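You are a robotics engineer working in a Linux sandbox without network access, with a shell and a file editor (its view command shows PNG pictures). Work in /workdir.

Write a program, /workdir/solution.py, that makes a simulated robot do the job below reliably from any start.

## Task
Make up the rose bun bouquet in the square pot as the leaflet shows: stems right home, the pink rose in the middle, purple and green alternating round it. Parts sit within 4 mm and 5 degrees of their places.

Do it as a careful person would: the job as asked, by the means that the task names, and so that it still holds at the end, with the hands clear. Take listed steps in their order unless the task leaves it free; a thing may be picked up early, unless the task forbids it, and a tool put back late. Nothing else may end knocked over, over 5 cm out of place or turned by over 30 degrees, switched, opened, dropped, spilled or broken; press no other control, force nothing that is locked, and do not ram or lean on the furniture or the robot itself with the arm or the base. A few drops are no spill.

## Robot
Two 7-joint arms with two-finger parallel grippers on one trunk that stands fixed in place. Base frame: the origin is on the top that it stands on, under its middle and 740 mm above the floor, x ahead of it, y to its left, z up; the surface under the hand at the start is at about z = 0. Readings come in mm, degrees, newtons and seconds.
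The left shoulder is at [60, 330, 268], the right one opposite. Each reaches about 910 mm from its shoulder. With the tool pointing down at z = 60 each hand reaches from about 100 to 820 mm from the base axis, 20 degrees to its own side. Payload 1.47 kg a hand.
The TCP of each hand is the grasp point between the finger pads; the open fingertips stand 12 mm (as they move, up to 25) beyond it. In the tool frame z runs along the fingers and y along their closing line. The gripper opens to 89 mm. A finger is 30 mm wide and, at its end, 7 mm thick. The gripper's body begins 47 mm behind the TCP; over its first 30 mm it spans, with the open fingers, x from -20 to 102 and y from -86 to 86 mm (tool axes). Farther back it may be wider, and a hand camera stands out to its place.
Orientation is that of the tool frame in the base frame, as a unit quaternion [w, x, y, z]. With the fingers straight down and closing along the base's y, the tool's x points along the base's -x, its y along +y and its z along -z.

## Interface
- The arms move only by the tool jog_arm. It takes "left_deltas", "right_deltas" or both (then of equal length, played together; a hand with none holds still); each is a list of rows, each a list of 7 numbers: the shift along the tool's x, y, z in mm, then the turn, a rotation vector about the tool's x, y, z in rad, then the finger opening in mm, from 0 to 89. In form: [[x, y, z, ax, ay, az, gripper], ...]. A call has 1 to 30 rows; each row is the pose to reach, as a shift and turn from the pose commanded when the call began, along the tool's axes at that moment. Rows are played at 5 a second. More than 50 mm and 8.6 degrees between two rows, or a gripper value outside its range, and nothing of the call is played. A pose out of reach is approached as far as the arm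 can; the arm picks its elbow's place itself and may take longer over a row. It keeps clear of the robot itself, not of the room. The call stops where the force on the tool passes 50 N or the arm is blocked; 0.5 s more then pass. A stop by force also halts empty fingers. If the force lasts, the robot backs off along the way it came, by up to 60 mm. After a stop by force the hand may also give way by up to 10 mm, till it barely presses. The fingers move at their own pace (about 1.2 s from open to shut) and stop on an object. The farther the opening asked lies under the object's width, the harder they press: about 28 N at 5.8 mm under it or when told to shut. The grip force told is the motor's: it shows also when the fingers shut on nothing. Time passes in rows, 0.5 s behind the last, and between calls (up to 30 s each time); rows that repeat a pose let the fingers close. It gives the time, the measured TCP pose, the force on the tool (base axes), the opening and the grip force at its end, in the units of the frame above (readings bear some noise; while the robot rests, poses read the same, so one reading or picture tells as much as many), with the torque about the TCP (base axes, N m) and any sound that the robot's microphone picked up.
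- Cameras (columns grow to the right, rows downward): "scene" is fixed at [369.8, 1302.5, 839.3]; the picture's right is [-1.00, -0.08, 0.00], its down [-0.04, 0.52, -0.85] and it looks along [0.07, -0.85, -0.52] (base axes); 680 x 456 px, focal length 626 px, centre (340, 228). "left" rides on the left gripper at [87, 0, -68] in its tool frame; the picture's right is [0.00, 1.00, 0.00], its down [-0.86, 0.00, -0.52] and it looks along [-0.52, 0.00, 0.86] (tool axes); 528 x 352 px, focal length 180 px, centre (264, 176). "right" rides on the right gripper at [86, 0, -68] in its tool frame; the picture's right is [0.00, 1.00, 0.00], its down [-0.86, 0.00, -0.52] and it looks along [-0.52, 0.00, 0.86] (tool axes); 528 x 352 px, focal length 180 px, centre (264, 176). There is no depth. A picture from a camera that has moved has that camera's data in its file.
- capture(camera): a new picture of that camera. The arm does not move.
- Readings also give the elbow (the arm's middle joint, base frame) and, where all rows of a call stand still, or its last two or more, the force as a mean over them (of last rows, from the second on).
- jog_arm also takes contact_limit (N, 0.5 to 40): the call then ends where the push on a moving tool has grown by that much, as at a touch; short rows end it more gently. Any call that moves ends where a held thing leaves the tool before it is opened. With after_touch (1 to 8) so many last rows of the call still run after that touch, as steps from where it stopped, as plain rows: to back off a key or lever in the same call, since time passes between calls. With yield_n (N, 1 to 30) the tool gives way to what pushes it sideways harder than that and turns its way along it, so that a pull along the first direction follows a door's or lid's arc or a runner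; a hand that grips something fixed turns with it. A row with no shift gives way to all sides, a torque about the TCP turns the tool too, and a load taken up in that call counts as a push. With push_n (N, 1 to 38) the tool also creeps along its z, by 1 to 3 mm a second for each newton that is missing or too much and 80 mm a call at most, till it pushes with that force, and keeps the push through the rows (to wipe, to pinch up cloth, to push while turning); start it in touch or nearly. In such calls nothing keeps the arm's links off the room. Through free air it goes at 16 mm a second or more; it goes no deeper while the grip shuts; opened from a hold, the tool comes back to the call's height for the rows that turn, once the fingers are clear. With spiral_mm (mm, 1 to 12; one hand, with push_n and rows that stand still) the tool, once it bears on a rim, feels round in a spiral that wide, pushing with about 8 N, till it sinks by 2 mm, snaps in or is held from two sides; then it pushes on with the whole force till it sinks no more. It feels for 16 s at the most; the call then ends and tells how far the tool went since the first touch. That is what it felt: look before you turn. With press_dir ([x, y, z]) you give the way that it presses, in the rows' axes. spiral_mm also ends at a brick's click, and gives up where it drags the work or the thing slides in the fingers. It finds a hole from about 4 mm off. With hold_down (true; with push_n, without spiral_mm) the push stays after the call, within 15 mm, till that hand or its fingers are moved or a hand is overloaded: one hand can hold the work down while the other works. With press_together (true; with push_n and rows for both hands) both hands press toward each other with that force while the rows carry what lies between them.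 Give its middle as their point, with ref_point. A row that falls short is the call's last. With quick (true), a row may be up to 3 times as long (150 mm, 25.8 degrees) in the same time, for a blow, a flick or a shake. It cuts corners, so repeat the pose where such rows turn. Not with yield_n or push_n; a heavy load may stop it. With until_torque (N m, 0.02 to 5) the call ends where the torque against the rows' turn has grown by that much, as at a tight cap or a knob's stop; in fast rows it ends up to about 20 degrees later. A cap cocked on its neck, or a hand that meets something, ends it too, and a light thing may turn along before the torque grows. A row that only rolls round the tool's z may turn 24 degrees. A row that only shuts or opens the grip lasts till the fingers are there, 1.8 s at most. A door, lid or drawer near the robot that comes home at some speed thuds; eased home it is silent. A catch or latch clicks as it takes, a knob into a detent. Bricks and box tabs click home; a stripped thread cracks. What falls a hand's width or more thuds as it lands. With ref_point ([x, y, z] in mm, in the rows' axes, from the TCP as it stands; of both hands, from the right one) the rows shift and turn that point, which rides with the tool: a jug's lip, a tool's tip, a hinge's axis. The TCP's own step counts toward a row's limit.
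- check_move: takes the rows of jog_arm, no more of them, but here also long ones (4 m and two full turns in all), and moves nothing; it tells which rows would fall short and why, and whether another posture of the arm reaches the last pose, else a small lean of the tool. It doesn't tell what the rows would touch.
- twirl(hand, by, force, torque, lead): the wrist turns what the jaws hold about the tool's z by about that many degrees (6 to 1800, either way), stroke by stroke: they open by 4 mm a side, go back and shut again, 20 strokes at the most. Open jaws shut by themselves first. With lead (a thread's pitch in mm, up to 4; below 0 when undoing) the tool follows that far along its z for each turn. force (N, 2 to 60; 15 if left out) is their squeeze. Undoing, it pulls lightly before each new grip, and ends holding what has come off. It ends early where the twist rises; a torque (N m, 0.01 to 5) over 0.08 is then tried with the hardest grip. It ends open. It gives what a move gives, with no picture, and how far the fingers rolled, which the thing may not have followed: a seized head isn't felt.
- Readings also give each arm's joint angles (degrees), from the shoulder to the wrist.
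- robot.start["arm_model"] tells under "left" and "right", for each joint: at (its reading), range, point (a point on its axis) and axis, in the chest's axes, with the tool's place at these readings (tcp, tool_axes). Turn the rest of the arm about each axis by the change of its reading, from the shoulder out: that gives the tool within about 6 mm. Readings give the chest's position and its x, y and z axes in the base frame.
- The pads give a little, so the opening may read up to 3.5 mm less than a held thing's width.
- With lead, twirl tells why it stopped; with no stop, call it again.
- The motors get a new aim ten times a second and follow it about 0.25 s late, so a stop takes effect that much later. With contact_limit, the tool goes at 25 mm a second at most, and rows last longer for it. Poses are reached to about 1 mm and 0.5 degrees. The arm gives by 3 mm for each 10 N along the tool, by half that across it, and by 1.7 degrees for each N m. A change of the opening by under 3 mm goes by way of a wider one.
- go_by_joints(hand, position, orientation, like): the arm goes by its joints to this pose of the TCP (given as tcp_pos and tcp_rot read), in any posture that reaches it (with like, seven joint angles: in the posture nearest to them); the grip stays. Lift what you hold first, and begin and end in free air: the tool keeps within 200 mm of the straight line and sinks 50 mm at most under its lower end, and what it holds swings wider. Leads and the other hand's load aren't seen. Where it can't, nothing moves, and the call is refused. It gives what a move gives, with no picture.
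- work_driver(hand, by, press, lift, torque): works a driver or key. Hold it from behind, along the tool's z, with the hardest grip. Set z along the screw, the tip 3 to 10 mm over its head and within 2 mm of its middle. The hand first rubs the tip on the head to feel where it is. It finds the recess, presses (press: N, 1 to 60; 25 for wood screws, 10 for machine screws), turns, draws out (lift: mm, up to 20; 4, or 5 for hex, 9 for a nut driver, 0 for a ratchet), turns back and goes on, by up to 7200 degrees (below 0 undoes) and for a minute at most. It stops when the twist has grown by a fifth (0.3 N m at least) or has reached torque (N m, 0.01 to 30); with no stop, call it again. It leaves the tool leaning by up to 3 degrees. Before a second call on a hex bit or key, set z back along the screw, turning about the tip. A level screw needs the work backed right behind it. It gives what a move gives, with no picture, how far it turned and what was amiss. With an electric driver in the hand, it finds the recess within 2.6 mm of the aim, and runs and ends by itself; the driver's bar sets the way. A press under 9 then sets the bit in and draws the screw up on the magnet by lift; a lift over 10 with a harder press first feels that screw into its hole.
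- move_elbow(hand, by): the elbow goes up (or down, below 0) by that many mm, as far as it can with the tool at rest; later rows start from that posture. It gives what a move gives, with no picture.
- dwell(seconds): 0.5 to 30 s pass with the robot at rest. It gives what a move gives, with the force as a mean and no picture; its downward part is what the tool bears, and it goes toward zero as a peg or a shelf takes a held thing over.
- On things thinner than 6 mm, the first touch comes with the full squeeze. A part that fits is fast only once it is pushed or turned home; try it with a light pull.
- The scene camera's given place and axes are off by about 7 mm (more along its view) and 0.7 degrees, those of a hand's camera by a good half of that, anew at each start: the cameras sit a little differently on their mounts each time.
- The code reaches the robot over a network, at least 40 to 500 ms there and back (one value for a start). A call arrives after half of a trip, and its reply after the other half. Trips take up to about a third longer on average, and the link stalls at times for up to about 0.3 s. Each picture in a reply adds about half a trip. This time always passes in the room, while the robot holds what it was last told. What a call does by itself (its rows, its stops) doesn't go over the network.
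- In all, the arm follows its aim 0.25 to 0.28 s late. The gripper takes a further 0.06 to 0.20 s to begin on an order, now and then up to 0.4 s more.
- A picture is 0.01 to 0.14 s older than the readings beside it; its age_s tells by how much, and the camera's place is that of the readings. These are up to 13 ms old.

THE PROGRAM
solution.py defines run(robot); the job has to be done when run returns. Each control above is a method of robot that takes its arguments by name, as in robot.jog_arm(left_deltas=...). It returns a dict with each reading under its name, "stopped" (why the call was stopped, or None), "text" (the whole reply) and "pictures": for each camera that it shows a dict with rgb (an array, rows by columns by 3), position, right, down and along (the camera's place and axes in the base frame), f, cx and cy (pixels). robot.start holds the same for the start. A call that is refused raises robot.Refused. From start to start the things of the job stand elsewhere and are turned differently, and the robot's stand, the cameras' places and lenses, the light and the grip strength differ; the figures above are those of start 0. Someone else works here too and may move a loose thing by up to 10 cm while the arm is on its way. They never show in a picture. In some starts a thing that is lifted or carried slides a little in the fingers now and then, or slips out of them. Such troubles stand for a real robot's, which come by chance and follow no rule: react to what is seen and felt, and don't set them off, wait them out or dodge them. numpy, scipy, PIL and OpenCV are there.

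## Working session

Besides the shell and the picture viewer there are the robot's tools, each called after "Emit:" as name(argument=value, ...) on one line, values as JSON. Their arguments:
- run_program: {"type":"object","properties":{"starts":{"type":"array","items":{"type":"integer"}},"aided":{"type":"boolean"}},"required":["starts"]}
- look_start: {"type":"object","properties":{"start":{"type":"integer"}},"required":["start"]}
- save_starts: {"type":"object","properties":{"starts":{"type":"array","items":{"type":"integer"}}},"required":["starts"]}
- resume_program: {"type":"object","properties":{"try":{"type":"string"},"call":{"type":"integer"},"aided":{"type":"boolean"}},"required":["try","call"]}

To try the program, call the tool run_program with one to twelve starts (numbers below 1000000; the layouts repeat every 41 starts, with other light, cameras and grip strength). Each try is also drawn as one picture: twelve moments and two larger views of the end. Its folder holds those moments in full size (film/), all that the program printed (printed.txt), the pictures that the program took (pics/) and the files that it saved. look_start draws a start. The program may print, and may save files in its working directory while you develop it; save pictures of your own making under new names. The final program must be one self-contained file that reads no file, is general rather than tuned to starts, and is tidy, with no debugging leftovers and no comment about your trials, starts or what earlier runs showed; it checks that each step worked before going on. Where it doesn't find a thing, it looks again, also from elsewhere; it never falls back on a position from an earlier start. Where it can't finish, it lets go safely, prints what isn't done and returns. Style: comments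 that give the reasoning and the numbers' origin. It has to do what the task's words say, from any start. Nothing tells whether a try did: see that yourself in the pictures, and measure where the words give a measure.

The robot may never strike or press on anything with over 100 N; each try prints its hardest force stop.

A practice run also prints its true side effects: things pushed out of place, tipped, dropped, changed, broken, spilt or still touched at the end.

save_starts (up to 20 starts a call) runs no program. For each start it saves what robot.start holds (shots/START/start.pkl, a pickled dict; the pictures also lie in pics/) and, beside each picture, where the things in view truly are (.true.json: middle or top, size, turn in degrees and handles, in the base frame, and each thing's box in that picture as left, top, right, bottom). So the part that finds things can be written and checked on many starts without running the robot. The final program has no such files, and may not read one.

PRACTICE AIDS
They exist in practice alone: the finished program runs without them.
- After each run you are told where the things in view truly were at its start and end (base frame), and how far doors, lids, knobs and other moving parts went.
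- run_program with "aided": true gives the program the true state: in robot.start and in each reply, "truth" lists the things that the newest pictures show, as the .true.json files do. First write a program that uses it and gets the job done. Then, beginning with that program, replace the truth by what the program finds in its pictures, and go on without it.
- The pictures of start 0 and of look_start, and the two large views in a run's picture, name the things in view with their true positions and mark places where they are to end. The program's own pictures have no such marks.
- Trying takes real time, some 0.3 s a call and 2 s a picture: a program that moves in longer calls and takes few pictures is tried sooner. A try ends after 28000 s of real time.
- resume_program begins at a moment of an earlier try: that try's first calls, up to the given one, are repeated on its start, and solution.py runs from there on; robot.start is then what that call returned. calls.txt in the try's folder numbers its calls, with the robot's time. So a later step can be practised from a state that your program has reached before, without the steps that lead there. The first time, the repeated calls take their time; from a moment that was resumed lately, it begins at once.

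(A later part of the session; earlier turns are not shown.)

```bash
cd /workdir && cat src/d_arm.py src/g_stock.py
```

```text
# ------------------------------------------------------------------ the robot's body
# Sizes come from the data sheet and from pictures of one arm taken by the other.

OPEN = 89.0
MOST_LEAN = 50 * DEG  # further back than this, go_by_joints swings the elbow aside of its own accord
CAMERA = pose([86.5, 0, -67.5],
              Rotation.from_matrix(np.array([[0, 1, 0], [-0.856, 0, -0.517],
                                             [-0.517, 0, 0.856]]).T).as_matrix())

# The mast between the arms: foot, plate, leaning pole, head.
MAST = [Cylinder(pose(), 0, 75, 55), Box(pose([-20, 0, 85]), (95, 34, 20)),
        rod([-5, 0, 100], [-150, 0, 720], 24), Box(pose([-110, 0, 820]), (130, 90, 130))]
MAST_BALLS = np.vstack([chain([0, 0, 35], [0, 0, 60], 2, 55), chain([50, 0, 88], [-90, 0, 88], 5, 32),
                        chain([-5, 0, 100], [-150, 0, 720], 20, 26)])

# Balls on the left arm's links 1 to 6 with all joints at zero, from its foot; the right arm is
# its mirror image.
LINK_BALLS = [
    [(0, -10, 268, 62)],
    [(0, -82, 268, 56), (0, -85, 330, 50), (0, -72, 392, 54), (0, -8, 405, 58)],
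    [(3, 0, 470, 54), (30, 0, 525, 56), (52, -10, 561, 58)],
    [(52, 75, 561, 56), (20, 75, 615, 52), (-15, 62, 660, 54), (-25, 0, 675, 58)],
    [(-25, 0, 745, 52), (-25, 30, 800, 48), (-25, 62, 850, 44), (-25, 62, 904, 50)],
    [(-25, 0, 904, 52), (-65, 0, 893, 50), (-101, 0, 890, 52), (-101, 0, 945, 45)]]


def hand_balls(width):
    """The gripper at this opening, in its tool frame."""
    tip, inner = finger_tip(width), width / 2
    joint = np.array([inner + 10, tip - 46])
    knee = np.array([np.interp(width, [0, 50, OPEN], [46, 67, 80]),
                     np.interp(width, [0, 50, OPEN], [-42, -52, -67])])
    side = [(x, inner + 3.6, tip - back, 3.8) for x in (-12, -4, 4, 12)
            for back in (3.5, 11, 19, 27, 35)]
    side += [(x, inner + 7, tip, 0) for x in (-15, 15)] + [(x, inner, tip, 0) for x in (-15, 15)]
    side += [(x, inner + 9, tip - back, 5.5) for x in (-4, 4) for back in (16, 26, 36)]
    side += [(x, *joint, 10) for x in (-7, 7)] + [(0, *knee, 11), (0, *(joint + knee) / 2, 11)]
    side += [(x, y, -63, 18) for x in (-7, 18) for y in (12, 37)]
    side += [(2, 23, -90, 34), (0, 18, -125, 39), (0, 42, -163, 13)]
    middle = [(0, 0, -165, 42), (-44, 0, -90, 22), (-44, 0, -110, 22),
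              (94, 0, -82, 22), (70, 0, -101, 12), (50, 0, -114, 12)]
    return np.vstack([side, np.multiply(side, [1, -1, 1, 1]), middle])


class Arm:
    """Kinematics of one arm from the model in robot.start; all methods take stacks."""

    def __init__(self, start, hand):
        model, chest = start["arm_model"][hand], np.array(start["chest position"], float)
        self.low, self.high = np.radians(model["range"]).T
        self.points, self.axes = np.array(model["point"]) + chest, unit(model["axis"])
        self.tool = pose(model["tcp"] + chest,
                         Rotation.from_matrix(np.transpose(model["tool_axes"])).as_matrix())
        # Restate the model with all joints at zero, where LINK_BALLS are given.
        links = self.links(-np.radians([model["at"]]))[0]
        self.points = np.array([carry(T, p) for T, p in zip(links, self.points)])
        self.axes = np.array([T[:3, :3] @ a for T, a in zip(links, self.axes)])
        self.tool = links[6] @ self.tool
        self.foot = self.points[0] * [1, 1, 0]
        self.link_balls = [np.multiply(b, [1, np.sign(self.foot[1]), 1, 1]) + np.r_[self.foot, 0]
                           for b in LINK_BALLS]
        self.column = [Cylinder(pose(self.foot), 0, 250, 52), Cylinder(pose(self.foot), 0, 22, 68),
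                       Box(pose(self.foot + [-75, 0, 35]), (35, 35, 35))]
        self.column_balls = chain(self.foot + 20 * UP, self.foot + 230 * UP, 7, 52)
        # A table of elbow-up postures gives the numerical solver its first guesses.
        rng = np.random.default_rng(0)
        q = rng.uniform(self.low + 0.15, self.high - 0.15, (80000, 7))
        q[:, 1], q[:, 2] = rng.uniform(-1.3, 1.6, len(q)), rng.normal(0, 0.3, len(q))
        T = np.concatenate([self.forward(batch) for batch in np.split(q, 40)])
        useful = (T[:, 2, 3] > -50) & (T[:, 2, 3] < 600) & (T[:, 2, 2] < 0.5)
        self.guesses, self.guess_tree = q[useful], cKDTree(self.key(T[useful]))

    @staticmethod
    def key(T):
        return np.c_[T[:, :3, 3] - 200 * T[:, :3, 2], 200 * T[:, :3, 2], 120 * T[:, :3, 0]]

    def links(self, q):
        """(n, 7, 4, 4): how each link has moved from the model's posture."""
        T, out = np.eye(4), []
        for i, (axis, point) in enumerate(zip(self.axes, self.points)):
            K = np.cross(np.eye(3), axis)
            s, c = np.sin(q[:, i, None, None]), np.cos(q[:, i, None, None])
            R = np.eye(3) + s * K + (1 - c) * (K @ K)
            T = T @ pose(point - R @ point, R)
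            out.append(T)
        return np.stack(out, 1)

    def forward(self, q):
        return self.links(np.atleast_2d(q))[:, 6] @ self.tool

    def track(self, T, q, rounds=12):
        """Postures near q that reach the poses T, and which of them do."""
        q = np.array(q, float)
        live = np.arange(len(q))
        error = np.zeros(len(q))
        for k in range(rounds + 1):
            links = self.links(q[live])
            now = links[:, 6] @ self.tool
            # 300 mm of shift weigh as much as a radian of turn.
            e = np.c_[(T[live, :3, 3] - now[:, :3, 3]) / 300,
                      turn_of(T[live, :3, :3] @ now[:, :3, :3].swapaxes(1, 2))]
            error[live] = np.linalg.norm(e, axis=1)
            go_on = error[live] > 5e-4
            if k == rounds or not go_on.any():
                break
            live, links, now, e = live[go_on], links[go_on], now[go_on], e[go_on]
            axes = (links[..., :3, :3] @ self.axes[..., None])[..., 0]
            points = (links[..., :3, :3] @ self.points[..., None])[..., 0] + links[..., :3, 3]
            Jt = np.concatenate([np.cross(axes, now[:, None, :3, 3] - points) / 300, axes], 2)
            # A joint near its limit is left to rest; the spare seventh joint takes over.
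            ease = np.clip(self.margins(q[live]) / 0.3, 0.05, 1)[..., None]
            step = (ease * Jt @ np.linalg.solve(Jt.swapaxes(1, 2) @ (ease * Jt) + 0.001 * np.eye(6),
                                                e[..., None]))[..., 0]
            step *= np.minimum(1, 0.5 / np.abs(step).max(1))[:, None]
            q[live] = np.clip(q[live] + step, self.low + 0.07, self.high - 0.07)
        return q, error < 2e-3

    def margins(self, q):
        return np.minimum(q - self.low, self.high - q)

    def postures(self, T, tries=3):
        """Postures that reach the poses T: (index of the pose, posture) for each one found."""
        index = np.repeat(np.arange(len(T)), tries)
        if not len(T):
            return index, np.zeros((0, 7))
        nearest = self.guess_tree.query(self.key(T), tries)[1].ravel()
        q, ok = self.track(T[index], self.guesses[nearest], 18)
        return index[ok], q[ok]

    def in_reach(self, T):
        """A cheap test: the wrist's axis lies 247 mm behind the TCP, within 725 of the shoulder."""
        return dist(T[:, :3, 3] - 247 * T[:, :3, 2], self.points[0]) < 724

    def awkwardness(self, q):
        """Cost of a posture: turned or leant back, elbow aside, near a joint's limit, stretched, wrist flipped."""
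        tight = np.maximum(0.3 - self.margins(q), 0)
        return (5 * np.maximum(np.abs(q[:, 0]) - 1.6, 0) + 2 * np.maximum(np.abs(q[:, 2]) - 0.3, 0)
                + 20 * np.maximum(-q[:, 1] - 0.85 * MOST_LEAN, 0) + 8 * tight.sum(1)
                + 3 * np.maximum(0.9 - q[:, 3], 0) + 3 * np.clip(0.45 - q[:, 5], 0, 0.8))

    def balls(self, q):
        """(n, m, 4) balls of the links, from the shoulder out."""
        links = self.links(np.atleast_2d(q))
        return np.concatenate([carry_balls(links[:, i], b)
                               for i, b in enumerate(self.link_balls)], 1)

    def own_clearance(self, links, hand):
        """Of the hand (balls) and the forearm from this arm's own column and upper arm."""
        a, b = hand[..., :3], links[:, :8, :3]
        squares = (a ** 2).sum(2)[:, :, None] - 2 * a @ b.swapaxes(1, 2) + (b ** 2).sum(2)[:, None]
        # The housings' edges stand out of the balls by up to 8 mm.
        gaps = np.sqrt(squares.clip(0)) - hand[:, :, None, 3] - links[:, None, :8, 3] - 8
        return np.minimum(clearance(np.concatenate([links[:, 12:], hand], 1), self.column), gaps.min((1, 2)))


# ------------------------------------------------------------------ what is where

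# How far a part may be expected to shift and turn from where it is thought to be: along the base's
# axes if it stands in the room; if it is held, y is the fingers' closing line and z the line of sight.
ANY_WAY = (6, 6, 6, 0.2, 0.2, 0.2)
SLIDING = (6, 6, 0.3, 0.005, 0.005, 0.15)
IN_FINGERS = (8, 0.7, 8, 0.05, 0.3, 0.05)
# In the shade a stem's cup is as dark as the fingers beside it, so it seems narrower and up to 7 mm further off.
BY_ITS_CUP = (8, 0.7, 1, 0.05, 0.3, 0.05)
# A part that is where it is thought to be has over half its outline on edges; by chance, a third is.
GOOD_SHARE = 0.45
# A search through many poses finds some that fit the twine or the plant half round, so it asks for more.
FOUND_SHARE = 0.53
TABLE = Convex([UP], [0])
KIT = {"pot": 1, "holder": 1, "stem": 4, "green rose": 2, "purple rose": 2, "pink rose": 1}


def near(views, part):
    """The nearest views of the part; from further off, a rod is less than two pixels wide."""
    showing = (view for view in views if view.sees(carry(part.T, part.marks)).mean() > 0.3)
    return sorted(showing, key=lambda view: dist(view.eye, part.centre))[:8]


class Stock:
    """The things on the table, as a set of views shows them."""

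    def __init__(self, views, corners, feet):
        self.corners, self.parts = corners, []
        leaflet, rack = next(rectangles(views, LEAFLET_LOOK, 360, corners)), find_rack(views, corners)
        self.board = next(rectangles(views, BOARD_LOOK, 180, corners))
        self.rack = Box(rack @ pose(20 * UP), np.add(RACK_HALF, (2, 1, 0)))
        self.fixtures = [leaflet_solid(leaflet, 8), Box(self.board @ pose(4 * UP), BOARD_HALF), self.rack]
        cells, (stem_green, *rose_colours) = colour_cells(views, COLOURS, corners, self.rack)
        cups = [densest(views, "stem", p) for p in self.unexplained(blobs(cells, stem_green)[:20])]
        if not self.find_bouquet(views, cups + [densest(views, "pink", p) for p in blobs(cells, rose_colours[2])[:3]]):
            self.find_holder(views, cups)
            for T in islice(rectangles(views, POT_LOOK, 90, corners), 6):
                if self.adopt(views, [Pot(T)], SLIDING):
                    break
        self.collect(views, "stem", blobs(cells, stem_green)[:30],
                     lambda p: [Stem(T) for T in stalk_guesses(views, p, STEM_LENGTH, self.pieces(), self.rack)], 0.62)
        for colour, volume in zip(ROSE_COLOURS, rose_colours):
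            self.collect(views, colour + " rose", blobs(cells, volume)[:6],
                         lambda p: [Rose(pose(densest(views, colour, p) - Rose.middle * UP), colour)], 0.8)
        cells = cells[colour_cells(views, ["stem"], corners, self.rack, self.pieces())[1][0] > 0.5]
        # What is seen from one side only is smeared along the line of sight; nothing stands where a shoulder sweeps.
        shoulders = [Cylinder(pose(foot), 185, 450, 160) for foot in feet]
        self.fixtures += clutter(cells[gaps_at(cells, self.solids() + shoulders) > 15])

    def named(self, name):
        return [part for part in self.parts if part.name == name]

    def missing(self):
        return [name for name, count in KIT.items() if len(self.named(name)) < count]

    @property
    def holder(self):
        return next(iter(self.named("holder")), None)

    @property
    def begun(self):
        return bool(self.holder) and self.holder.seat is not None

    def taken(self, seat):
        """The part that is fitted there (a pose in the holder's frame), or None."""
        return next((part for part in self.parts if part.seat is not None
                     and dist(part.seat[:3, 3], seat[:3, 3]) < 10), None)

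    def solids(self, *but):
        return self.fixtures + [solid for part in self.parts if part not in but for solid in part.solids()]

    def pieces(self, *but):
        return [piece for part in self.parts if part not in but for piece in part.pieces()]

    def over_board(self, points):
        """How far within the board's edge the points lie, seen from above."""
        return (BOARD_HALF[:2] - np.abs(carry(inverse(self.board), points)[..., :2])).min(-1)

    def fit(self, part, views, slack, axes=np.eye(3), reaches=(10, 6, 3, 2, 2), T=None, held=False):
        """Fit a part to the views, starting from where it is thought to be, or else from T."""
        alike = [piece for other in self.parts if other is not part and other.colour == part.colour
                 for piece in other.pieces()]
        if part.roughness:
            # A rose is nearly round, and its outline says little about how it is turned.
            slack = np.minimum(slack, (9, 9, 9, 0.03, 0.03, 0.03))
        start = part if T is None else part.moved_to(T)
        return fit(views, start, slack, axes, reaches, alike, [] if held else self.solids(part))

    def rose_credit(self, rose, views):
        """What speaks for a rose's pose besides its outline, in the units of a fit's share.

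        It rests on what is under it, and shows its creases where its crown is: they darken about a fifth of that.
        """
        def creases(points, unseen):
            points = carry(rose.T, points)
            dark = [value for view in views for value in sample(view.like("dot"), view.project(
                points[view.sees(points) & (angle_between(view.eye - points, points - rose.centre) < 60 * DEG)]))]
            return min(np.mean(dark), 0.2) if len(dark) >= 15 else unseen

        height = rose.pieces()[0][:, 2].min() - self.floor_under(rose)
        resting = 0.015 * (10 - min(abs(height), 10)) if height < 20 else 0.15
        return resting + creases(rose.crown, 0.08) - creases(rose.smooth, 0)

    def best_fit(self, guesses, views, slack, reaches):
        """The guess that fits the views best, moved to its fitted pose; None if none fits well.

        The likelier guesses come first, and a later one has to be clearly better.
        """
        best, found = FOUND_SHARE, None
        for part in guesses:
            result = self.fit(part, near(views, part), slack, reaches=reaches)
            # Only what stands in the rack's holes can be partly inside it.
            sunk = clearance(carry_balls(result.T, part.balls)[None], [TABLE] + self.fixtures[1:3])[0] < -5
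            if result.share > best and result.seen > 70 and not (sunk and result.T[2, 2] < 0.98):
                best, found = result.share + 0.02, part.moved_to(result.T)
                found.share = result.share
        return found

    def adopt(self, views, guesses, slack):
        found = self.best_fit(guesses, views, slack, (4, 3, 2, 2))
        if found:
            self.parts.append(found)
        return found

    def unexplained(self, points):
        """Those of the points that belong to nothing in stock, as it grows."""
        return (p for p in points if gaps_at(p[None], self.fixtures[:1])[0] > 0 and
                gaps_at(p[None], [s for part in self.parts for s in part.solids()])[0] > 4)

    def find_holder(self, views, cups):
        """It stands on the table; failing that, it lies or leans anyhow."""
        upright = [pose([*cup[:2], 0]) for cup in cups if abs(cup[2] - HOLDER_TOP + 9) < 15]
        if not self.adopt(views, [Holder(turned_by_leaves(views, T)) for T in upright], SLIDING):
            self.adopt(views, [Holder(turned_by_leaves(views, T)) for cup in cups
                               for T in stalk_guesses(views, cup, HOLDER_TOP, [], self.rack)], ANY_WAY)

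    def find_bouquet(self, views, tops):
        """Whether the holder stands in the pot under one of these points; if so, note all that is fitted."""
        best, found = FOUND_SHARE, []
        for top in (top for top in tops if abs(top[2] - POT_FLOOR - HOLDER_TOP) < 22):
            T = turned_by_leaves(views, pose([*top[:2], POT_FLOOR]))
            # The stems' cups, halfway between the leaves, may have been taken for leaves.
            for T in (T, T @ pose(R=turn(45 * DEG * UP))):
                self.assemble(views, T)
                result = self.fit(self.holder, near(views, self.holder), SLIDING, reaches=(4, 3, 2, 2))
                if result.share > best and result.seen > 70:
                    self.put_at(self.holder, result.T)
                    self.assemble(views, self.holder.T)
                    best, found = result.share, self.parts
        self.parts = found
        return bool(found)

    def assemble(self, views, T):
        """Take stock of a bouquet with its holder at T: which sockets have stems, and which cups roses."""
        def add(part, seat):
            self.parts.append(part)
            self.seat(part, seat)

        self.parts, rose_seats = [], [ON_TOP]
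        add(Holder(T), np.eye(4))
        add(Pot(None), inverse(IN_POT))
        for seat in STEM_SEATS:
            # Where no cup is, the leaves behind still colour that place in up to half of the views.
            cup = carry(T @ seat, ring(16, STEM_LENGTH - 7, 8))
            if np.sum(votes(views, COLOURS, cup)[:-1], 0).mean() > 0.66:
                add(Stem(None), seat)
                rose_seats.append(seat @ IN_CUP)
        for seat in rose_seats:
            likeness = np.mean(votes(views, ROSE_COLOURS, carry(T @ seat, ring(8, 24, 6)))[:-1], 1)
            if likeness.max() > 0.5:
                add(Rose(None, ROSE_COLOURS[likeness.argmax()]), seat)

    def collect(self, views, name, places, guesses, sure):
        """Find the parts of that name at the places, where guesses(place) tells how one might lie.

        Some other thing of their colour may fit passably, so the search goes on till enough of them
        have a sure share, and the best are kept.
        """
        for place in self.unexplained(places):
            if sum(part.share > sure for part in self.named(name)) < KIT[name]:
                self.adopt(views, guesses(place), ANY_WAY)
        for part in sorted(self.named(name), key=lambda part: -part.share)[KIT[name]:]:
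            self.parts.remove(part)

    def ready(self, part):
        """Whether it can be taken as it is to go into its place; a rose must stand flat for that.

        A rose's base is 36 mm across; with its middle just off the board, it leans on the edge.
        """
        return not isinstance(part, Rose) or (part.tilt < 20 * DEG and not -24 < self.over_board(part.centre) < 4)

    def floor_under(self, part):
        return 2 * BOARD_HALF[2] * (self.over_board(part.centre) > 0)

    def free_spots(self, part, room):
        """Places on the table or the board with that much room round them, the roomiest first."""
        spots = plan_grid(self.corners.min(0), self.corners.max(0), 25).reshape(-1, 3)
        on_board = (self.over_board(spots) > 30) & isinstance(part, Rose)
        spots[on_board, 2] = 2 * BOARD_HALF[2]
        solids = MAST + [solid for solid in self.solids(part) if solid is not self.fixtures[1]]
        gap = np.min([gaps_at(spots + z * UP, solids, 160) for z in (20, 80)], 0)
        gap = np.where(on_board, gap, np.minimum(gap, -self.over_board(spots)))
        order = np.argsort(-gap - 200 * on_board)
        return spots[order[(gap[order] > room) & on_table(self.corners, spots[order], 100)]]

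    def seat(self, part, seat):
        """Note that the part is fitted, with that pose in the holder's frame."""
        part.seat, part.T = seat, self.holder.T @ seat

    def unseat(self, part, T):
        """Note that the part is loose again, and with it whatever sits on it."""
        if isinstance(part, Holder):
            loose = self.parts
        else:
            loose = [part, self.taken(part.seat @ IN_CUP) if isinstance(part, Stem) else None]
        for other in filter(None, loose):
            other.seat = None
        part.T = T

    def keep_off(self, part):
        """Someone has moved the part: till it is found, it may be anywhere within 100 mm."""
        height = HOLDER_TOP + 80 if part.seat is not None else carry(part.T, part.marks)[:, 2].max()
        self.fixtures.append(Cylinder(pose(part.centre * [1, 1, 0]), 0, height, 170))

    def put_at(self, part, T):
        """Note a part's pose; the holder takes along what is fitted to it."""
        part.T = T
        if isinstance(part, Stem):
            part.T = pose(T[:3, 3], frame(T[:3, 2]))
        if isinstance(part, (Pot, Holder)) and part.tilt < 2 * DEG:
            floor = POT_FLOOR * (T[2, 3] > POT_FLOOR / 2)
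            if abs(T[2, 3] - floor) < 2:
                part.T = pose([*part.centre[:2], floor], frame(UP, T[:3, 0]))
        if isinstance(part, Rose) and part.seat is None and self.ready(part):
            floor = self.floor_under(part)
            if abs(T[2, 3] - floor) < 7:
                part.T = pose([*part.centre[:2], floor])
        if isinstance(part, Holder):
            for other in self.parts:
                if other.seat is not None:
                    self.seat(other, other.seat)
```

```bash
cd /workdir && cat src/h_hand.py src/j_room.py
```

```text
# ------------------------------------------------------------------ moving

# About how far each joint carries the arm's outer parts in a radian, in units of 500 mm; ways are
# checked every 0.03 of these, which is less than the room that is kept round the hand.
SWEEP, CHECK_STEP = np.array([1.3, 1.3, 1, 1, 0.5, 0.5, 0.25]), 0.03


def passable(a, b, free):
    q = np.linspace(a, b, 3 + int(dist(a * SWEEP, b * SWEEP) / CHECK_STEP))[1:-1]
    return free(q[len(q) // 8::6]).all() and free(q).all()


def grow_trees(ends, aims, free, rounds=70, steps=12):
    """A chain of postures between the ends, or None.

    A tree grows from each end, toward random postures and toward the other tree, till they meet.
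    """
    nodes, parents = [end[None] for end in ends], [[-1], [-1]]

    def branch(side, k):
        return [] if k < 0 else [nodes[side][k]] + branch(side, parents[side][k])

    for count, side in product(range(rounds), (0, 1)):
        tree, other = cKDTree(nodes[side] * SWEEP), nodes[1 - side]
        # Of the other tree's newest nodes, those that are nearest.
        newest = np.arange(len(other))[-20:]
        joins = newest[np.argsort(tree.query(other[newest] * SWEEP)[0])[:4]]
        goals = np.vstack([other[joins], aims(16, min(0.3 + 0.03 * count, 1.2))])
        far, start = tree.query(goals * SWEEP)
        share = np.minimum(np.outer(CHECK_STEP / np.maximum(far, 1e-6), np.arange(1, steps + 1)), 1)
        q = nodes[side][start, None] + share[..., None] * (goals - nodes[side][start])[:, None]
        got = np.cumprod(free(q.reshape(-1, 7)).reshape(-1, steps), 1).sum(1)
        for k, join in enumerate(joins):
            if got[k] == steps and passable(q[k, -1], goals[k], free):
                way = branch(side, start[k])[::-1] + branch(1 - side, join)
                return way[::-1] if side else way
        grown = np.flatnonzero(got > 1)
        nodes[side] = np.vstack([nodes[side], q[grown, got[grown] - 1]])
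        parents[side] += list(start[grown])
    return None


class Hand:
    """One arm with its gripper and camera."""

    def __init__(self, robot, name, room):
        self.robot, self.name, self.room = robot, name, room
        self.arm = Arm(robot.start, name)
        self.camera = Camera(robot.start["pictures"][name], robot.start[name + "_tcp_pos"])
        self.other = None
        self.part = self.grasp = None  # what it holds, and how
        self.bias = np.eye(4)  # the pose that this part seems to have, in the frame of the one that it has
        self.shunned = []  # postures that it failed to get to
        self.mishaps = []  # places where it failed to take a part
        self.read(robot.start)
        self.opening = min(self.width, OPEN)

    def read(self, reply):
        w, x, y, z = reply[self.name + "_tcp_rot"]
        self.T = pose(reply[self.name + "_tcp_pos"], Rotation.from_quat([x, y, z, w]).as_matrix())
        self.q = np.radians(reply[self.name + "_joint angles"])
        self.width = reply[self.name + "_width"]
        self.squeeze = reply[self.name + "_finger_force"]
        if self.part:
            self.part.T = self.T @ inverse(self.grasp.T)

    @property
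    def load(self):
        """Balls of what it holds, in the tool frame."""
        return carry_balls(inverse(self.grasp.T), self.part.balls) if self.part else np.zeros((0, 4))

    def grips(self, grasp):
        """Whether the fingers bear on something as wide as that grasp takes."""
        return self.squeeze > 3 and abs(self.width - grasp.width) < 3.5

    def look(self):
        picture = self.robot.capture(camera=self.name)["pictures"][self.name]
        body = [self.arm.balls(self.q)[0, :14], self.other.shape(self.other.q), MAST_BALLS,
                self.arm.column_balls, self.other.arm.column_balls]
        return View(picture, self.camera, self.foreground(), np.vstack(body))

    def blank_view(self):
        """A view that tells what this camera can see past its own fingers and their load."""
        return View(self.robot.start["pictures"][self.name], self.camera, self.foreground())

    def foreground(self):
        load = [carry(inverse(self.grasp.T), piece) for piece in self.part.shape] if self.part else []
        return hand_outline(self.width) + load

    def balls(self):
        return np.vstack([hand_balls(self.width), self.load])

    def shape(self, q):
        """The larger balls of this arm and its hand in a posture."""
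        hand = hand_balls(OPEN)
        hand = np.vstack([hand[hand[:, 3] > 6], [(0, y, -5, 22) for y in (-48, 48)]])
        return np.vstack([self.arm.balls(q)[0], carry_balls(self.arm.forward(q)[0], hand)])

    def body(self):
        """This arm as obstacles for the other."""
        return self.arm.column + [Balls(self.shape(self.q) + [0, 0, 0, 12])]

    def shoulder(self):
        """What of this arm cannot make way for the other."""
        return self.arm.column + [Cylinder(pose(self.arm.foot), 205, 450, 105)]

    def link_clearance(self, q, balls, solids):
        """For postures q: how clear the links are of the solids, and the hand (balls) of its own arm."""
        links, hand = self.arm.balls(q), carry_balls(self.arm.forward(q), balls)
        return np.minimum(clearance(links, solids), self.arm.own_clearance(links, hand))

    def clearances(self, q, balls, solids):
        """For postures q: the clearance of the hand (balls), and that of the links."""
        return clearance(carry_balls(self.arm.forward(q), balls), solids), self.link_clearance(q, balls, solids)

    def obstacles(self, *but):
        return self.room.solids(self.part, *but) + self.other.body()

    def cost(self, q):
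        """How little the arm likes postures: those that are awkward, far off, have failed, or tip a heavy load."""
        failed = sum(np.abs(q - bad).max(1) < 0.3 for bad in self.shunned)
        return (self.arm.awkwardness(q) + 0.03 * np.abs(q - self.q).sum(1) + 6 * failed
                + 30 * np.maximum(self.load_tilt(q) - 10 * DEG, 0))

    def load_tilt(self, q):
        """How far a heavy load is tipped in these postures."""
        if self.part and self.part.heavy:
            return angle_between((self.arm.forward(q) @ inverse(self.grasp.T))[:, :3, 2], UP)
        return np.zeros(len(q))

    def righted(self, q):
        """Postures near q in which the load hangs plumb."""
        T = self.arm.forward(q)
        load = frame(UP, (T @ inverse(self.grasp.T))[:, :3, 0])
        return self.arm.track(pose(T[:, :3, 3], load @ self.grasp.T[:3, :3]), q)[0]

    def jog(self, poses, opening=None, **options):
        """Play the poses as rows. Returns why the call was stopped, or None."""
        if opening is not None:
            self.opening = float(np.clip(opening, 0, OPEN))
        steps = inverse(self.T) @ np.array(poses)
        rows = np.c_[steps[:, :3, 3], turn_of(steps[:, :3, :3]), np.full(len(steps), self.opening)]
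        try:
            reply = self.robot.jog_arm(**{self.name + "_deltas": rows.tolist()}, **options)
        except self.robot.Refused as refusal:
            raise Trouble(f"a move of the {self.name} hand was refused: {refusal}")
        self.read(reply)
        return reply["stopped"]

    def line(self, goal, step=25.0, **options):
        """Go straight to the pose. Returns why the call was stopped, or None."""
        start = self.T
        shift, spin = goal[:3, 3] - start[:3, 3], turn_of(goal[:3, :3] @ start[:3, :3].T)
        n = int(np.clip(np.ceil(max(np.linalg.norm(shift) / step, np.linalg.norm(spin) / 0.1)), 1, 30))
        share = np.arange(1, n + 1)[:, None] / n
        return self.jog(pose(start[:3, 3] + share * shift, turn(share * spin) @ start[:3, :3]), **options)

    def reach(self, goal, step=25.0, **options):
        """Go straight to the pose, and make sure of being there."""
        stopped = self.line(goal, step, **options)
        miss = inverse(goal) @ self.T
        if stopped or np.linalg.norm(miss[:3, 3]) > 5 or np.linalg.norm(turn_of(miss[:3, :3])) > 2.5 * DEG:
            raise Trouble(f"the {self.name} hand fell short ({stopped or 'out of reach'})")

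    def grip(self, opening):
        """Move the fingers and wait for them."""
        self.jog([self.T] * 2, opening)

    def press(self, direction, force, **options):
        """Creep that way till the push has that force."""
        self.jog([self.T] * 10, push_n=force, press_dir=(direction @ self.T[:3, :3]).tolist(), **options)

    def free_test(self, ends, solids):
        """A function that tells which postures may be passed through on the way between the two ends."""
        balls = self.balls()
        tips = self.arm.forward(ends)[:, :3, 3]
        # What the arm seems to touch at either end is reckoned apart, or that would excuse other touches.
        body = np.concatenate([self.arm.balls(ends), carry_balls(self.arm.forward(ends), balls)], 1)
        touched = [solid for solid in solids if clearance(body, [solid]).min() < 3]
        groups = [[solid] for solid in touched] + [[solid for solid in solids if solid not in touched]]

        def room(q, T):
            links, hand = self.arm.balls(q), carry_balls(T, balls)
            return (np.array([clearance(hand, group, 26) for group in groups]),
                    np.array([clearance(links, group, 26) for group in groups] + [self.arm.own_clearance(links, hand)]))

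        hand_room, link_room = (gaps[:, None] for gaps in room(ends, self.arm.forward(ends)))
        most_tilt = max(self.load_tilt(ends).max() + 5 * DEG, 22 * DEG)

        def free(q):
            # 25 mm round the hand and 10 round the links, but no more than the ends have while near them.
            T = self.arm.forward(q)
            hand, links = room(q, T)
            away = dist(T[:, None, :3, 3], tips) + 60 * np.abs(q[:, None] - ends).max(2)
            return ((hand > np.minimum((hand_room - 1.5 + 0.12 * away).min(2), 25)).all(0)
                    & (links > np.minimum((link_room - 3 + 0.03 * away).min(2), 10)).all(0)
                    & (self.load_tilt(q) < most_tilt))

        return free

    def route(self, goal, solids):
        """Postures that lead to the goal by straight moves of the joints, clear of the solids."""
        ends = np.array([self.q, goal])
        free = self.free_test(ends, solids)

        def aims(count, spread):
            # Near the straight way at first. Leaning back lifts the hand and draws it in.
            q = ends[0] + rng.uniform(-0.2, 1.2, (count, 1)).clip(0, 1) * (ends[1] - ends[0])
            q += spread * rng.normal(size=q.shape) * [1, 0.8, 0.5, 0.8, 1, 1, 1]
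            q[:, 1] = np.maximum(q[:, 1] - spread * rng.uniform(0, 1, count), -MOST_LEAN)
            q = self.righted(q) if self.part and self.part.heavy else q
            return np.clip(q, self.arm.low + 0.12, self.arm.high - 0.12)

        rng = self.room.rng
        way = ends if passable(*ends, free) else grow_trees(ends, aims, free)
        if way is None:
            raise Hitch(f"no free way for the {self.name} arm")
        # Cut the corners, from either end.
        for _ in range(2):
            kept = [way[0]]
            while len(way) > 1:
                way = way[next((k for k in range(len(way) - 1, 1, -1) if passable(way[0], way[k], free)), 1):]
                kept.append(way[0])
            way = kept[::-1]
        return way[1:]

    def legs(self, a, b):
        """Split a move of the joints till each leg keeps well within go_by_joints' bounds."""
        tips = self.arm.forward(np.linspace(a, b, 13))[:, :3, 3]
        if (dist(tips, np.linspace(tips[0], tips[-1], 13)).max() < 110
                and tips[:, 2].min() > min(tips[0, 2], tips[-1, 2]) - 30):
            return [b]
        return self.legs(a, (a + b) / 2) + self.legs((a + b) / 2, b)

    def go(self, goal):
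        """Bring the arm into the posture by a free way."""
        if np.abs(goal - self.q).max() < 0.3 * DEG:
            return
        try:
            for _ in range(4):
                way = self.route(goal, self.obstacles())
                legs = [leg for a, b in zip([self.q, *way], way) for leg in self.legs(a, b)]
                # The robot has the last word on its elbow; where that ends up elsewhere, the way is planned anew.
                for leg in legs[:-1]:
                    self.swing(leg)
                    if np.ptp(self.arm.balls(np.array([leg, self.q])), axis=0).max() > 20:
                        break
                else:
                    return self.swing(goal)
            raise Hitch(f"the {self.name} arm does not keep to its way")
        except Hitch:
            self.shunned.append(goal)
            raise

    def swing(self, q, halvings=3):
        """One straight move of the joints; one that is refused as a whole often passes in parts."""
        T = self.arm.forward(q)[0]
        x, y, z, w = Rotation.from_matrix(T[:3, :3]).as_quat().tolist()
        try:
            reply = self.robot.go_by_joints(hand=self.name, position=T[:3, 3].tolist(),
                                            orientation=[w, x, y, z], like=np.degrees(q).tolist())
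        except self.robot.Refused as refusal:
            if not halvings:
                raise Hitch(f"a move of the {self.name} arm was refused: {refusal}")
            self.swing((self.q + q) / 2, halvings - 1)
            return self.swing(q, halvings - 1)
        self.read(reply)
        if reply["stopped"]:
            raise Trouble(f"the {self.name} arm was stopped: {reply['stopped']}")

    def go_to_best(self, q, cost):
        """Go to the cheapest of the postures that is clear and can be got to; tells which, or None."""
        if not len(q):
            return None
        hand, links = self.clearances(q, self.balls(), self.obstacles())
        clear = np.flatnonzero((hand > 25) & (links > 15))
        for k in clear[np.argsort(cost[clear])][:4]:
            try:
                self.go(q[k])
                return k
            except Hitch:
                continue
        return None


# ------------------------------------------------------------------ looking

class Room:
    """What is known of the surroundings, and the looking that finds it out."""

    def __init__(self, robot):
        self.hands = [Hand(robot, name, self) for name in HANDS]
        self.hands[0].other, self.hands[1].other = self.hands[::-1]
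        self.feet = np.array([hand.arm.foot for hand in self.hands])
        self.rng = np.random.default_rng(0)
        self.corners, self.walls, self.stock, self.views = None, [], None, []

    def solids(self, *but):
        # Till they are found, things may stand anywhere; the tallest, a plant, is 250 mm high.
        things = self.stock.solids(*but) if self.stock else [Blanket(300, self.feet)]
        return [TABLE] + MAST + self.walls + things

    def survey(self):
        """Find all things from high up; where one is missing, look from more places."""
        first = self.stock is None
        for hand in self.hands:
            self.rise(hand)
        self.views = self.first_look() if first else []
        for more in (10 if first else 14, 8, 8):
            self.stock = None
            self.look_round(more)
            if first:
                calibrate(self.views)
                self.corners, self.walls = find_table(self.views, self.feet)
            self.stock = Stock(self.views, self.corners, self.feet)
            if not self.stock.missing():
                return

    def rise(self, hand):
        """Bring the empty hand up over everything, straight up as far as that way is free."""
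        T = shifted(hand.T, np.outer(np.arange(0, max(400 - hand.T[2, 3], 1), 15), UP))
        q, free = hand.arm.track(T, np.tile(hand.q, (len(T), 1)))
        if self.stock:
            gap = np.minimum(*hand.clearances(q, hand.balls(), hand.obstacles()))
            free &= gap > min(gap[0] - 2, 10)
        steps = np.cumprod(free).sum()
        if steps > 1:
            hand.line(T[steps - 1], 30)
        if self.stock and hand.T[2, 3] < 350:
            self.make_way(hand, [])
        hand.grip(OPEN)

    def set_fingers(self, hand, opening):
        """Bring the empty fingers to that opening; where they would sweep something, the hand rises first."""
        swept = np.vstack([hand_balls(width) for width in np.linspace(hand.width, opening, 6)])
        if clearance(carry_balls(hand.T, swept)[None], hand.obstacles())[0] < 10:
            self.rise(hand)
        hand.grip(opening)

    def first_look(self):
        """Turn each wrist round: that shows the table and the walls, with the arms still."""
        views = []
        for hand in self.hands:
            for roll in np.radians([135, 45, -45, -135]) * (1 if hand.q[6] > 0 else -1):
                with suppress(Hitch):
                    hand.go(np.r_[hand.q[:6], roll])
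                    views.append(hand.look())
        self.corners, self.walls = find_table(views, self.feet)
        return views

    def high_postures(self, hand, spots):
        """Poses and postures high over the spots. The fingers point down, and where it is far, outward."""
        n = len(spots)
        out = unit(spots - hand.arm.foot) * 0.7 * ramp(dist(spots, hand.arm.foot), 550, 750)[:, None]
        T = pose(spots + UP * self.rng.uniform(355, 420, (n, 1)),
                 frame(out - UP, heading(self.rng.uniform(0, 2 * np.pi, n))))
        T = T[hand.arm.in_reach(T)]
        index, q = hand.arm.postures(T, 1)
        # An arm that has turned past the mast, or past a wall, may not find its way back.
        ahead = np.abs(q[:, 0]) < 105 * DEG
        return T[index[ahead]], q[ahead]

    def look_round(self, more):
        """Add views from high up, each where it shows most of what has been seen least."""
        cells = plan_grid(self.corners.min(0), self.corners.max(0), 50).reshape(-1, 3)
        cells = cells[on_table(self.corners, cells, 10) & (dist(cells[:, None], self.feet).min(1) < 900)]

        def worth(view, points):
            return view.sees(points) * np.minimum(1, (520 / dist(points, view.eye)) ** 4)

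        stations = {}
        for hand in self.hands:
            view = hand.blank_view()
            T, q = self.high_postures(hand, self.rng.choice(cells, 300))
            stations[hand] = q, np.array([worth(view, carry(view.tool @ back, cells)) for back in inverse(T)])
        for _ in range(more):
            cover = sum((worth(view, cells) for view in self.views), np.zeros(len(cells)))
            # Each camera needs seven views or so to be calibrated.
            gain = {hand: shows @ np.exp(-cover / 1.5) / (1 + hand.cost(q) / 3)
                    * (1 + (sum(view.camera is hand.camera for view in self.views) < 7))
                    for hand, (q, shows) in stations.items()}
            for hand in sorted(self.hands, key=lambda hand: -gain[hand].max()):
                k = hand.go_to_best(stations[hand][0], -gain[hand])
                if k is not None:
                    self.views.append(hand.look())
                    stations[hand][1][k] = 0
                    break

    def make_way(self, hand, places):
        """Take this arm up, and out of the way that the other needs to work at the places."""
        shoulder = hand.other.arm.foot + 450 * UP
        lanes = [np.linspace(place + 350 * UP, end, 8) for place in places for end in (place, shoulder)]
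        lanes = [Balls(np.c_[lane, np.zeros(len(lane))]) for lane in lanes]

        def crowding(q):
            balls = np.array([hand.shape(posture) for posture in q])
            return (330 - clearance(balls[:, 8:], lanes, 330)) / 30

        n = 150
        spots = hand.arm.foot + heading(self.rng.uniform(0, 2 * np.pi, n)) * self.rng.uniform(300, 480, (n, 1))
        q = self.high_postures(hand, spots)[1]
        cost = crowding(q) + hand.cost(q)
        if hand.T[2, 3] < 350 or crowding([hand.q])[0] > 1.5:
            hand.go_to_best(q, cost)

    def free_hand(self, part):
        """The hand that is best placed to look at the part; the other makes way for it."""
        hand = min(self.hands, key=lambda hand: dist(hand.T[:3, 3], part.centre)
                   + 3 * max(dist(hand.arm.foot, part.centre) - 650, 0))
        self.make_way(hand.other, [part.centre])
        return hand

    def view_of(self, hand, part, earlier=()):
        """A close picture in which the part is in plain sight, from another side than the earlier ones."""
        n, marks, view = 500, carry(part.T, part.marks), hand.blank_view()
        aim = marks.mean(0)
        R = frame(-UP + self.rng.normal(0, 0.4, (n, 3)) * (1, 1, 0), heading(self.rng.uniform(0, 2 * np.pi, n)))
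        # The part is to appear in the middle of the picture's upper half, which the fingers leave free.
        ray = np.c_[self.rng.uniform(-0.6, 0.6, n), self.rng.uniform(-0.55, 0, n), np.ones(n)]
        far = self.rng.uniform(170, 330, n)
        T = pose(aim - (R @ carry(CAMERA, unit(ray) * far[:, None])[..., None])[..., 0], R)
        keep = hand.arm.in_reach(T) & (clearance(carry_balls(T, hand.balls()), hand.obstacles()) > 27)
        index, q = hand.arm.postures(T[keep], 1)
        T, far = T[keep][index], far[keep][index]
        eyes = carry(T, CAMERA[:3, 3])
        rays = marks[:, None] + unit(eyes[:, None] - marks)[:, :, None] * np.geomspace(8, 160, 8)[:, None]
        rays = np.concatenate([rays, 0 * rays[..., :1]], 3).reshape(-1, 8, 4)
        seen = (clearance(rays, self.solids(part, hand.part), 1) > 0).reshape(-1, len(marks))
        seen &= view.sees(carry(view.tool @ inverse(T), marks))
        cost = 8 * (1 - seen.mean(1)) + far / 80 + 0.5 * hand.cost(q) + 0.1 * np.abs(q - hand.q).sum(1)
        if isinstance(part, Pot):  # at a slant it is seen against the glare on the wood, or other white things
            cost += 15 * np.maximum(angle_between(eyes - aim, UP) - 25 * DEG, 0)
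        for other in earlier:
            cost += 4 * np.maximum(1 - angle_between(eyes - aim, other.eye - aim) / (55 * DEG), 0)
        if hand.go_to_best(q, cost) is None:
            raise Hitch(f"the {hand.name} hand cannot get a look at the {part.name}")
        return hand.look()

    def two_views(self, hand, part, earlier=()):
        """The earlier close pictures of a part, and two more."""
        views = list(earlier)
        for _ in range(2):
            views.append(self.view_of(hand, part, views))
        return views

    def seek(self, part, views):
        """Fit a part to close pictures. From afar its direction may have been misjudged, so others are tried."""
        stock = self.stock
        standing = isinstance(part, (Pot, Holder)) and part.tilt < 2 * DEG
        result = stock.fit(part, views, SLIDING if standing else ANY_WAY)
        if isinstance(part, Stem) and part.seat is None and result.share < 0.75:
            guesses = [result.T] + stalk_guesses(views, carry(part.T, 106 * UP), STEM_LENGTH,
                                                 stock.pieces(part), stock.rack)
            return max((stock.fit(part, views, ANY_WAY, T=T) for T in guesses), key=lambda r: r.seen * r.share)
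        if isinstance(part, Rose) and len(views) > 2:
            turned = np.vstack([[np.eye(4)], Rose.tumbles]) @ pose(-part.middle * UP)
            others = (stock.fit(part, views, ANY_WAY, reaches=(5, 3, 2), T=T)
                      for T in pose(part.moved_to(result.T).centre) @ turned)
            return max([result, *others], key=lambda r: r.share + stock.rose_credit(part.moved_to(r.T), views))
        return result

    def measure(self, part, views):
        """Correct a part's pose from close pictures."""
        result = self.seek(part, views)
        if result.share < GOOD_SHARE + 0.1 * part.roughness:
            self.stock.keep_off(part)
            raise Trouble(f"the {part.name} is not where it was")
        self.stock.put_at(part, result.T)

    def study(self, hand, part):
        """Measure a part's pose, and those of its loose neighbours, from close pictures."""
        views = self.two_views(hand, part)
        result = self.seek(part, views)
        in_doubt = abs(result.share - GOOD_SHARE) < 0.15
        if isinstance(part, Rose):
            # One that stands upright in the open shows nine tenths of its outline, and has a credit of 0.3.
            in_doubt = (part.tilt > 35 * DEG or result.share < 0.87
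                        or self.stock.rose_credit(part.moved_to(result.T), views) < 0.22)
        if in_doubt:
            with suppress(Hitch):
                views = self.two_views(hand, part, views)
        self.measure(part, views)
        for other in self.stock.parts:
            if other not in (part, hand.part) and other.seat is None and dist(other.centre, part.centre) < 130:
                result = self.stock.fit(other, views, SLIDING)
                if result.share > 0.6 and result.seen > 130:
                    self.stock.put_at(other, result.T)

    def has_moved(self, part, view):
        """Whether one picture shows that the part has left its place; None if it shows too little of it.

        The bouquet moves as one, so any of its smooth parts that is seen in place vouches for it.
        """
        witnesses = [part] if part.seat is None else [
            other for other in self.stock.parts if other.seat is not None and not other.roughness]
        moved = None
        for witness in witnesses:
            result = self.stock.fit(witness, [view], SLIDING)
            if result.seen >= 40:
                # One picture alone may be 2.5 mm off, and twice that along its line of sight.
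                shift, sight = witness.moved_to(result.T).centre - witness.centre, unit(witness.centre - view.eye)
                shift = dist(shift, shift @ sight * sight / 2)
                moved = bool(result.share < GOOD_SHARE or shift > 4 + witness.roughness)
                if not moved:
                    break
        return moved
```

```bash
cd /workdir && cat src/k_plan.py
```

```text
# ------------------------------------------------------------------ planning a transfer

# Straight moves: toward a part, up with it, and away from it; and how high over its place it stops for a last look.
APPROACH, LIFT, RETREAT, HOVER = 70.0, 90.0, 60.0, 12.0

# A straight way in and out again: the tool's pose at contact, the fingers' opening when they are
# off the part, the posture in which the way in begins, and the shift that leads out.
Stroke = namedtuple("Stroke", "cost hand grasp T opening q way_out")
NO_STROKE = Stroke(np.inf, *[None] * 6)


def cheapest(strokes):
    return min(strokes, key=lambda stroke: stroke.cost, default=NO_STROKE)


def best_stroke(hand, grasp, T, opening, legs, solids):
    """The best of the tool poses T, each with its straight legs (shift, balls, balls at its far end).

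    The first leg is the way in, the second the way out; a third leads to a bend in the way in.
    """
    gap = np.where(hand.arm.in_reach(T), FAR, 0)
    for count, (shift, balls, far_balls) in enumerate(legs):
        for share in (0, 0.12, 0.3, 0.5, 0.75, 1):
            live = gap > 2
            at = carry_balls(shifted(T, share * shift)[live], far_balls if share > 0.7 else balls)
            # The far ends are where free moves begin, and those are less exact.
            gap[live] = np.minimum(gap[live], clearance(at, solids, 15) - 5 * share ** 2 * (count < 2))
    index, q = hand.arm.postures(T[gap > 2], 3 if (gap > 2).sum() > 8 else 8)
    if not len(q):
        return NO_STROKE
    index = np.flatnonzero(gap > 2)[index]
    ends, worst = [], 0
    for shift, balls, _ in legs:
        at = q
        for share in (0, 0.5, 1):
            at, reached = hand.arm.track(shifted(T, share * shift)[index], at)
            link_gap = hand.link_clearance(at, balls, solids)
            cost = hand.cost(at) + 30 / np.maximum(link_gap, 1)
            worst = np.maximum(worst, np.where(reached & (link_gap > 8), cost, np.inf))
        ends.append(at)
    # Gaps beyond 8 mm are well over what the pictures and the arm can be off by.
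    cost = worst + 12 / np.minimum(gap[index], 8)
    k = cost.argmin()
    if cost[k] == np.inf:
        return NO_STROKE
    return Stroke(cost[k], hand, grasp, T[index[k]], opening, ends[0][k],
                  np.broadcast_to(legs[1][0], (len(T), 3))[index[k]])


def plan_pick(hand, part, grasp, solids):
    """Come in along the fingers, shut them, and lift: straight up, or from under something, back as well."""
    T = part.T @ part.symmetry @ grasp.T
    back = -T[:, :3, 2]
    held = hand_balls(grasp.width)
    loaded = np.vstack([held, carry_balls(inverse(grasp.T), part.balls)])
    if part.tilt < 35 * DEG:  # it may stand in a hole or a cup
        ways = [(18, part.T[:3, 2], 0), (9, part.T[:3, 2], 1.5)] + [(9, back, 2)] * isinstance(part, Rose)
    else:
        ways = [(18, UP, 0), (9, UP, 1.5), (9, back, 2)]
    for play, way_out, cost in ways:
        wide = hand_balls(grasp.width + play)
        stroke = best_stroke(hand, grasp, T, grasp.width + play,
                             [(APPROACH * back, wide, wide), (LIFT * way_out, held, loaded)], solids)
        if stroke.hand:
            cost += 2 * sum(dist(place, part.centre) < 30 for place in hand.mishaps)
            return stroke._replace(cost=stroke.cost + cost + grasp.cost)
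    return NO_STROKE


def plan_picks(part, grasps, hands, solids):
    """The picks that can be done; solids(hand, part) tells what is in a hand's way."""
    picks = (plan_pick(hand, part, grasp, solids(hand, part)) for hand in hands for grasp in grasps)
    return [pick for pick in picks if pick.hand]


def plan_put(hand, part, grasp, goal, way_in, solids):
    """Bring the part to the goal by way of the shifts way_in, open a little, and draw back along the fingers."""
    T = goal @ part.symmetry @ grasp.T
    held, wide = hand_balls(grasp.width), hand_balls(grasp.width + 9)
    loaded = np.vstack([held, carry_balls(inverse(grasp.T), part.balls)])
    legs = [(way_in[0], held, loaded), (-RETREAT * T[:, :3, 2], wide, wide)] + [(at, held, held) for at in way_in[1:]]
    return best_stroke(hand, grasp, T, grasp.width + 9, legs, solids)


# A place in the bouquet: the part that takes the new one up, and the new one's pose in its frame.
Place = namedtuple("Place", "base offset")
# What to do with a part: pick it so, then fit it to the place or (rest not None) lay it down so.
Plan = namedtuple("Plan", "cost part pick place rest")
NO_PLAN = Plan(np.inf, *[None] * 4)


def plan_fit(hand, part, grasp, place, solids):
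    goal = place.base.T @ place.offset @ pose(part.spare * UP)
    axis = goal[:3, 2]
    stroke = plan_put(hand, part, grasp, goal, [part.entry * axis], solids)
    if stroke.hand or axis[2] > 0.99:
        return stroke
    # Where the place leans toward something, the part comes straight down till it is just over it.
    bend = (part.depth + HOVER) * axis
    stroke = plan_put(hand, part, grasp, goal, [bend + (part.entry - part.depth - HOVER) * UP, bend], solids)
    return stroke._replace(cost=stroke.cost + 1)


def plan_lay(hand, part, grasp, rest, solids, short=5.0):
    """Laying down ends by touch, so the plan may stop short by that much."""
    return plan_put(hand, part, grasp, shifted(rest, short * UP), [LIFT * UP], solids)


def plan_slide(hand, pot, homes, solids):
    """Slide the empty pot away from an arm's column, if a cup would come too near it for a hand to fit between.

    A hand needs 150 mm from the column's axis. The pot goes to 40 mm from one of its homes (where it
    stood at first, or where someone has put it), so it ends within 5 cm of its place.
    """
    room = hand.room

    def elbow_room(shift):
        cups = carry(shifted(pot.T, shift) @ IN_POT @ STEM_SEATS, STEM_LENGTH * UP)
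        return dist(cups[:, None, :2], room.feet[:, :2]).min()

    if elbow_room(0) > 150:
        return NO_STROKE
    sides = carry(pot.T, np.vstack([np.linspace(*carry(T, [(50, -50, z), (50, 50, z)]), 8)
                                    for T in QUARTERS for z in (15, 45, 85)]))
    things = room.stock.solids(pot) + room.walls + MAST
    shifts = np.vstack([(home - pot.centre) * [1, 1, 0] + ring(40, 0, 24) for home in homes])
    # The most room is best; where there is room enough, the shortest way.
    for shift in sorted(shifts, key=lambda shift: dist(shift, 0) / 10 - min(elbow_room(shift), 180))[:12]:
        swept = np.vstack([sides + part for part in np.linspace(0, shift, 6)[1:]])
        if elbow_room(shift) > elbow_room(0) + 10 and gaps_at(swept, things).min() > 5:
            wide, held = hand_balls(25), hand_balls(3)
            return cheapest(best_stroke(hand, grasp, pot.T @ pot.symmetry @ grasp.T, 25,
                                        [(APPROACH * UP, wide, wide), (shift, held, held)], solids)
                            for grasp in pot.grasps)
    return NO_STROKE


def resting_poses(room, part, rests):
    """Poses in which the part could be laid down in the open, in each of these ways in turn."""
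    spots = room.stock.free_spots(part, 40 if isinstance(part, Rose) else 85)
    spots = spots[np.abs(dist(spots[:, None], room.feet).min(1) - 420) < 220]
    for k in range(200 * bool(len(spots))):
        spot = spots[int(len(spots) * room.rng.uniform() ** 3)]
        yield pose(spot, turn(UP * room.rng.uniform(0, 2 * np.pi))) @ rests[k * len(rests) // 200]


def plan_relay(room, part, picks, fits, solids):
    """Lay the part down so that it can be picked again for one of the fits (strokes), by either hand.

    Failing that, and as a last resort, it is laid anyhow in the open, from where a second such move will do it.
    """
    plans, makeshift = [], NO_PLAN
    for rest in resting_poses(room, part, part.rests) if picks else ():
        laid = part.moved_to(rest)
        second = min((fit.cost + plan_pick(fit.hand, laid, fit.grasp, solids(fit.hand, part)).cost
                      for fit in fits if room.stock.ready(laid)), default=np.inf)
        for pick in picks * bool(second < np.inf or not makeshift.part):
            put = plan_lay(pick.hand, part, pick.grasp, rest, solids(pick.hand, part))
            if put.hand:
                plan = Plan(pick.cost + put.cost + min(second, 1000), part, pick, None, rest)
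                if second < np.inf:
                    plans.append(plan)
                else:
                    makeshift = plan
                break
        if len(plans) >= 6:
            break
    return min(plans, key=lambda plan: plan.cost, default=makeshift)


def plan_transfer(room, parts, places, hands, solids):
    """The next thing to do toward getting one of the parts into one of the places.

    The hardest place goes first, while there is a choice of parts for it.
    """
    fits = [[plan_fit(hand, parts[0], grasp, place, solids(hand, *parts)) for hand in room.hands
             for grasp in parts[0].grasps if grasp.exact] for place in places]
    place, fits = max(zip(places, fits), key=lambda pair: np.nan_to_num(cheapest(pair[1]).cost, posinf=0))
    fits = sorted((fit for fit in fits if fit.cost < np.inf), key=lambda fit: fit.cost + fit.grasp.cost)
    direct = [Plan(pick.cost + fit.cost, part, pick, place, None)
              for part in parts if room.stock.ready(part)
              for fit in fits if fit.hand in hands
              for pick in [plan_pick(fit.hand, part, fit.grasp, solids(fit.hand, part))] if pick.hand]
    best = min(direct, key=lambda plan: plan.cost, default=NO_PLAN)
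    # A transfer without any difficulty costs about 5.
    if best.cost < 12 or not fits:
        return best
    picks = {part: plan_picks(part, part.grasps, hands, solids) for part in parts}
    for part in sorted(parts, key=lambda part: cheapest(picks[part]).cost):
        # Where it is hemmed in or hardly in reach, a few mm or degrees may make the difference.
        for _ in range(20):
            if cheapest(picks[part]).cost < 10:
                break
            picks[part] += plan_picks(part, [varied(grasp, room.rng) for grasp in part.grasps], hands, solids)
        relay = plan_relay(room, part, sorted(picks[part], key=lambda pick: pick.cost)[:5], fits[:3], solids)
        if relay.cost < best.cost + 3:
            return relay._replace(place=place)
    return best
```

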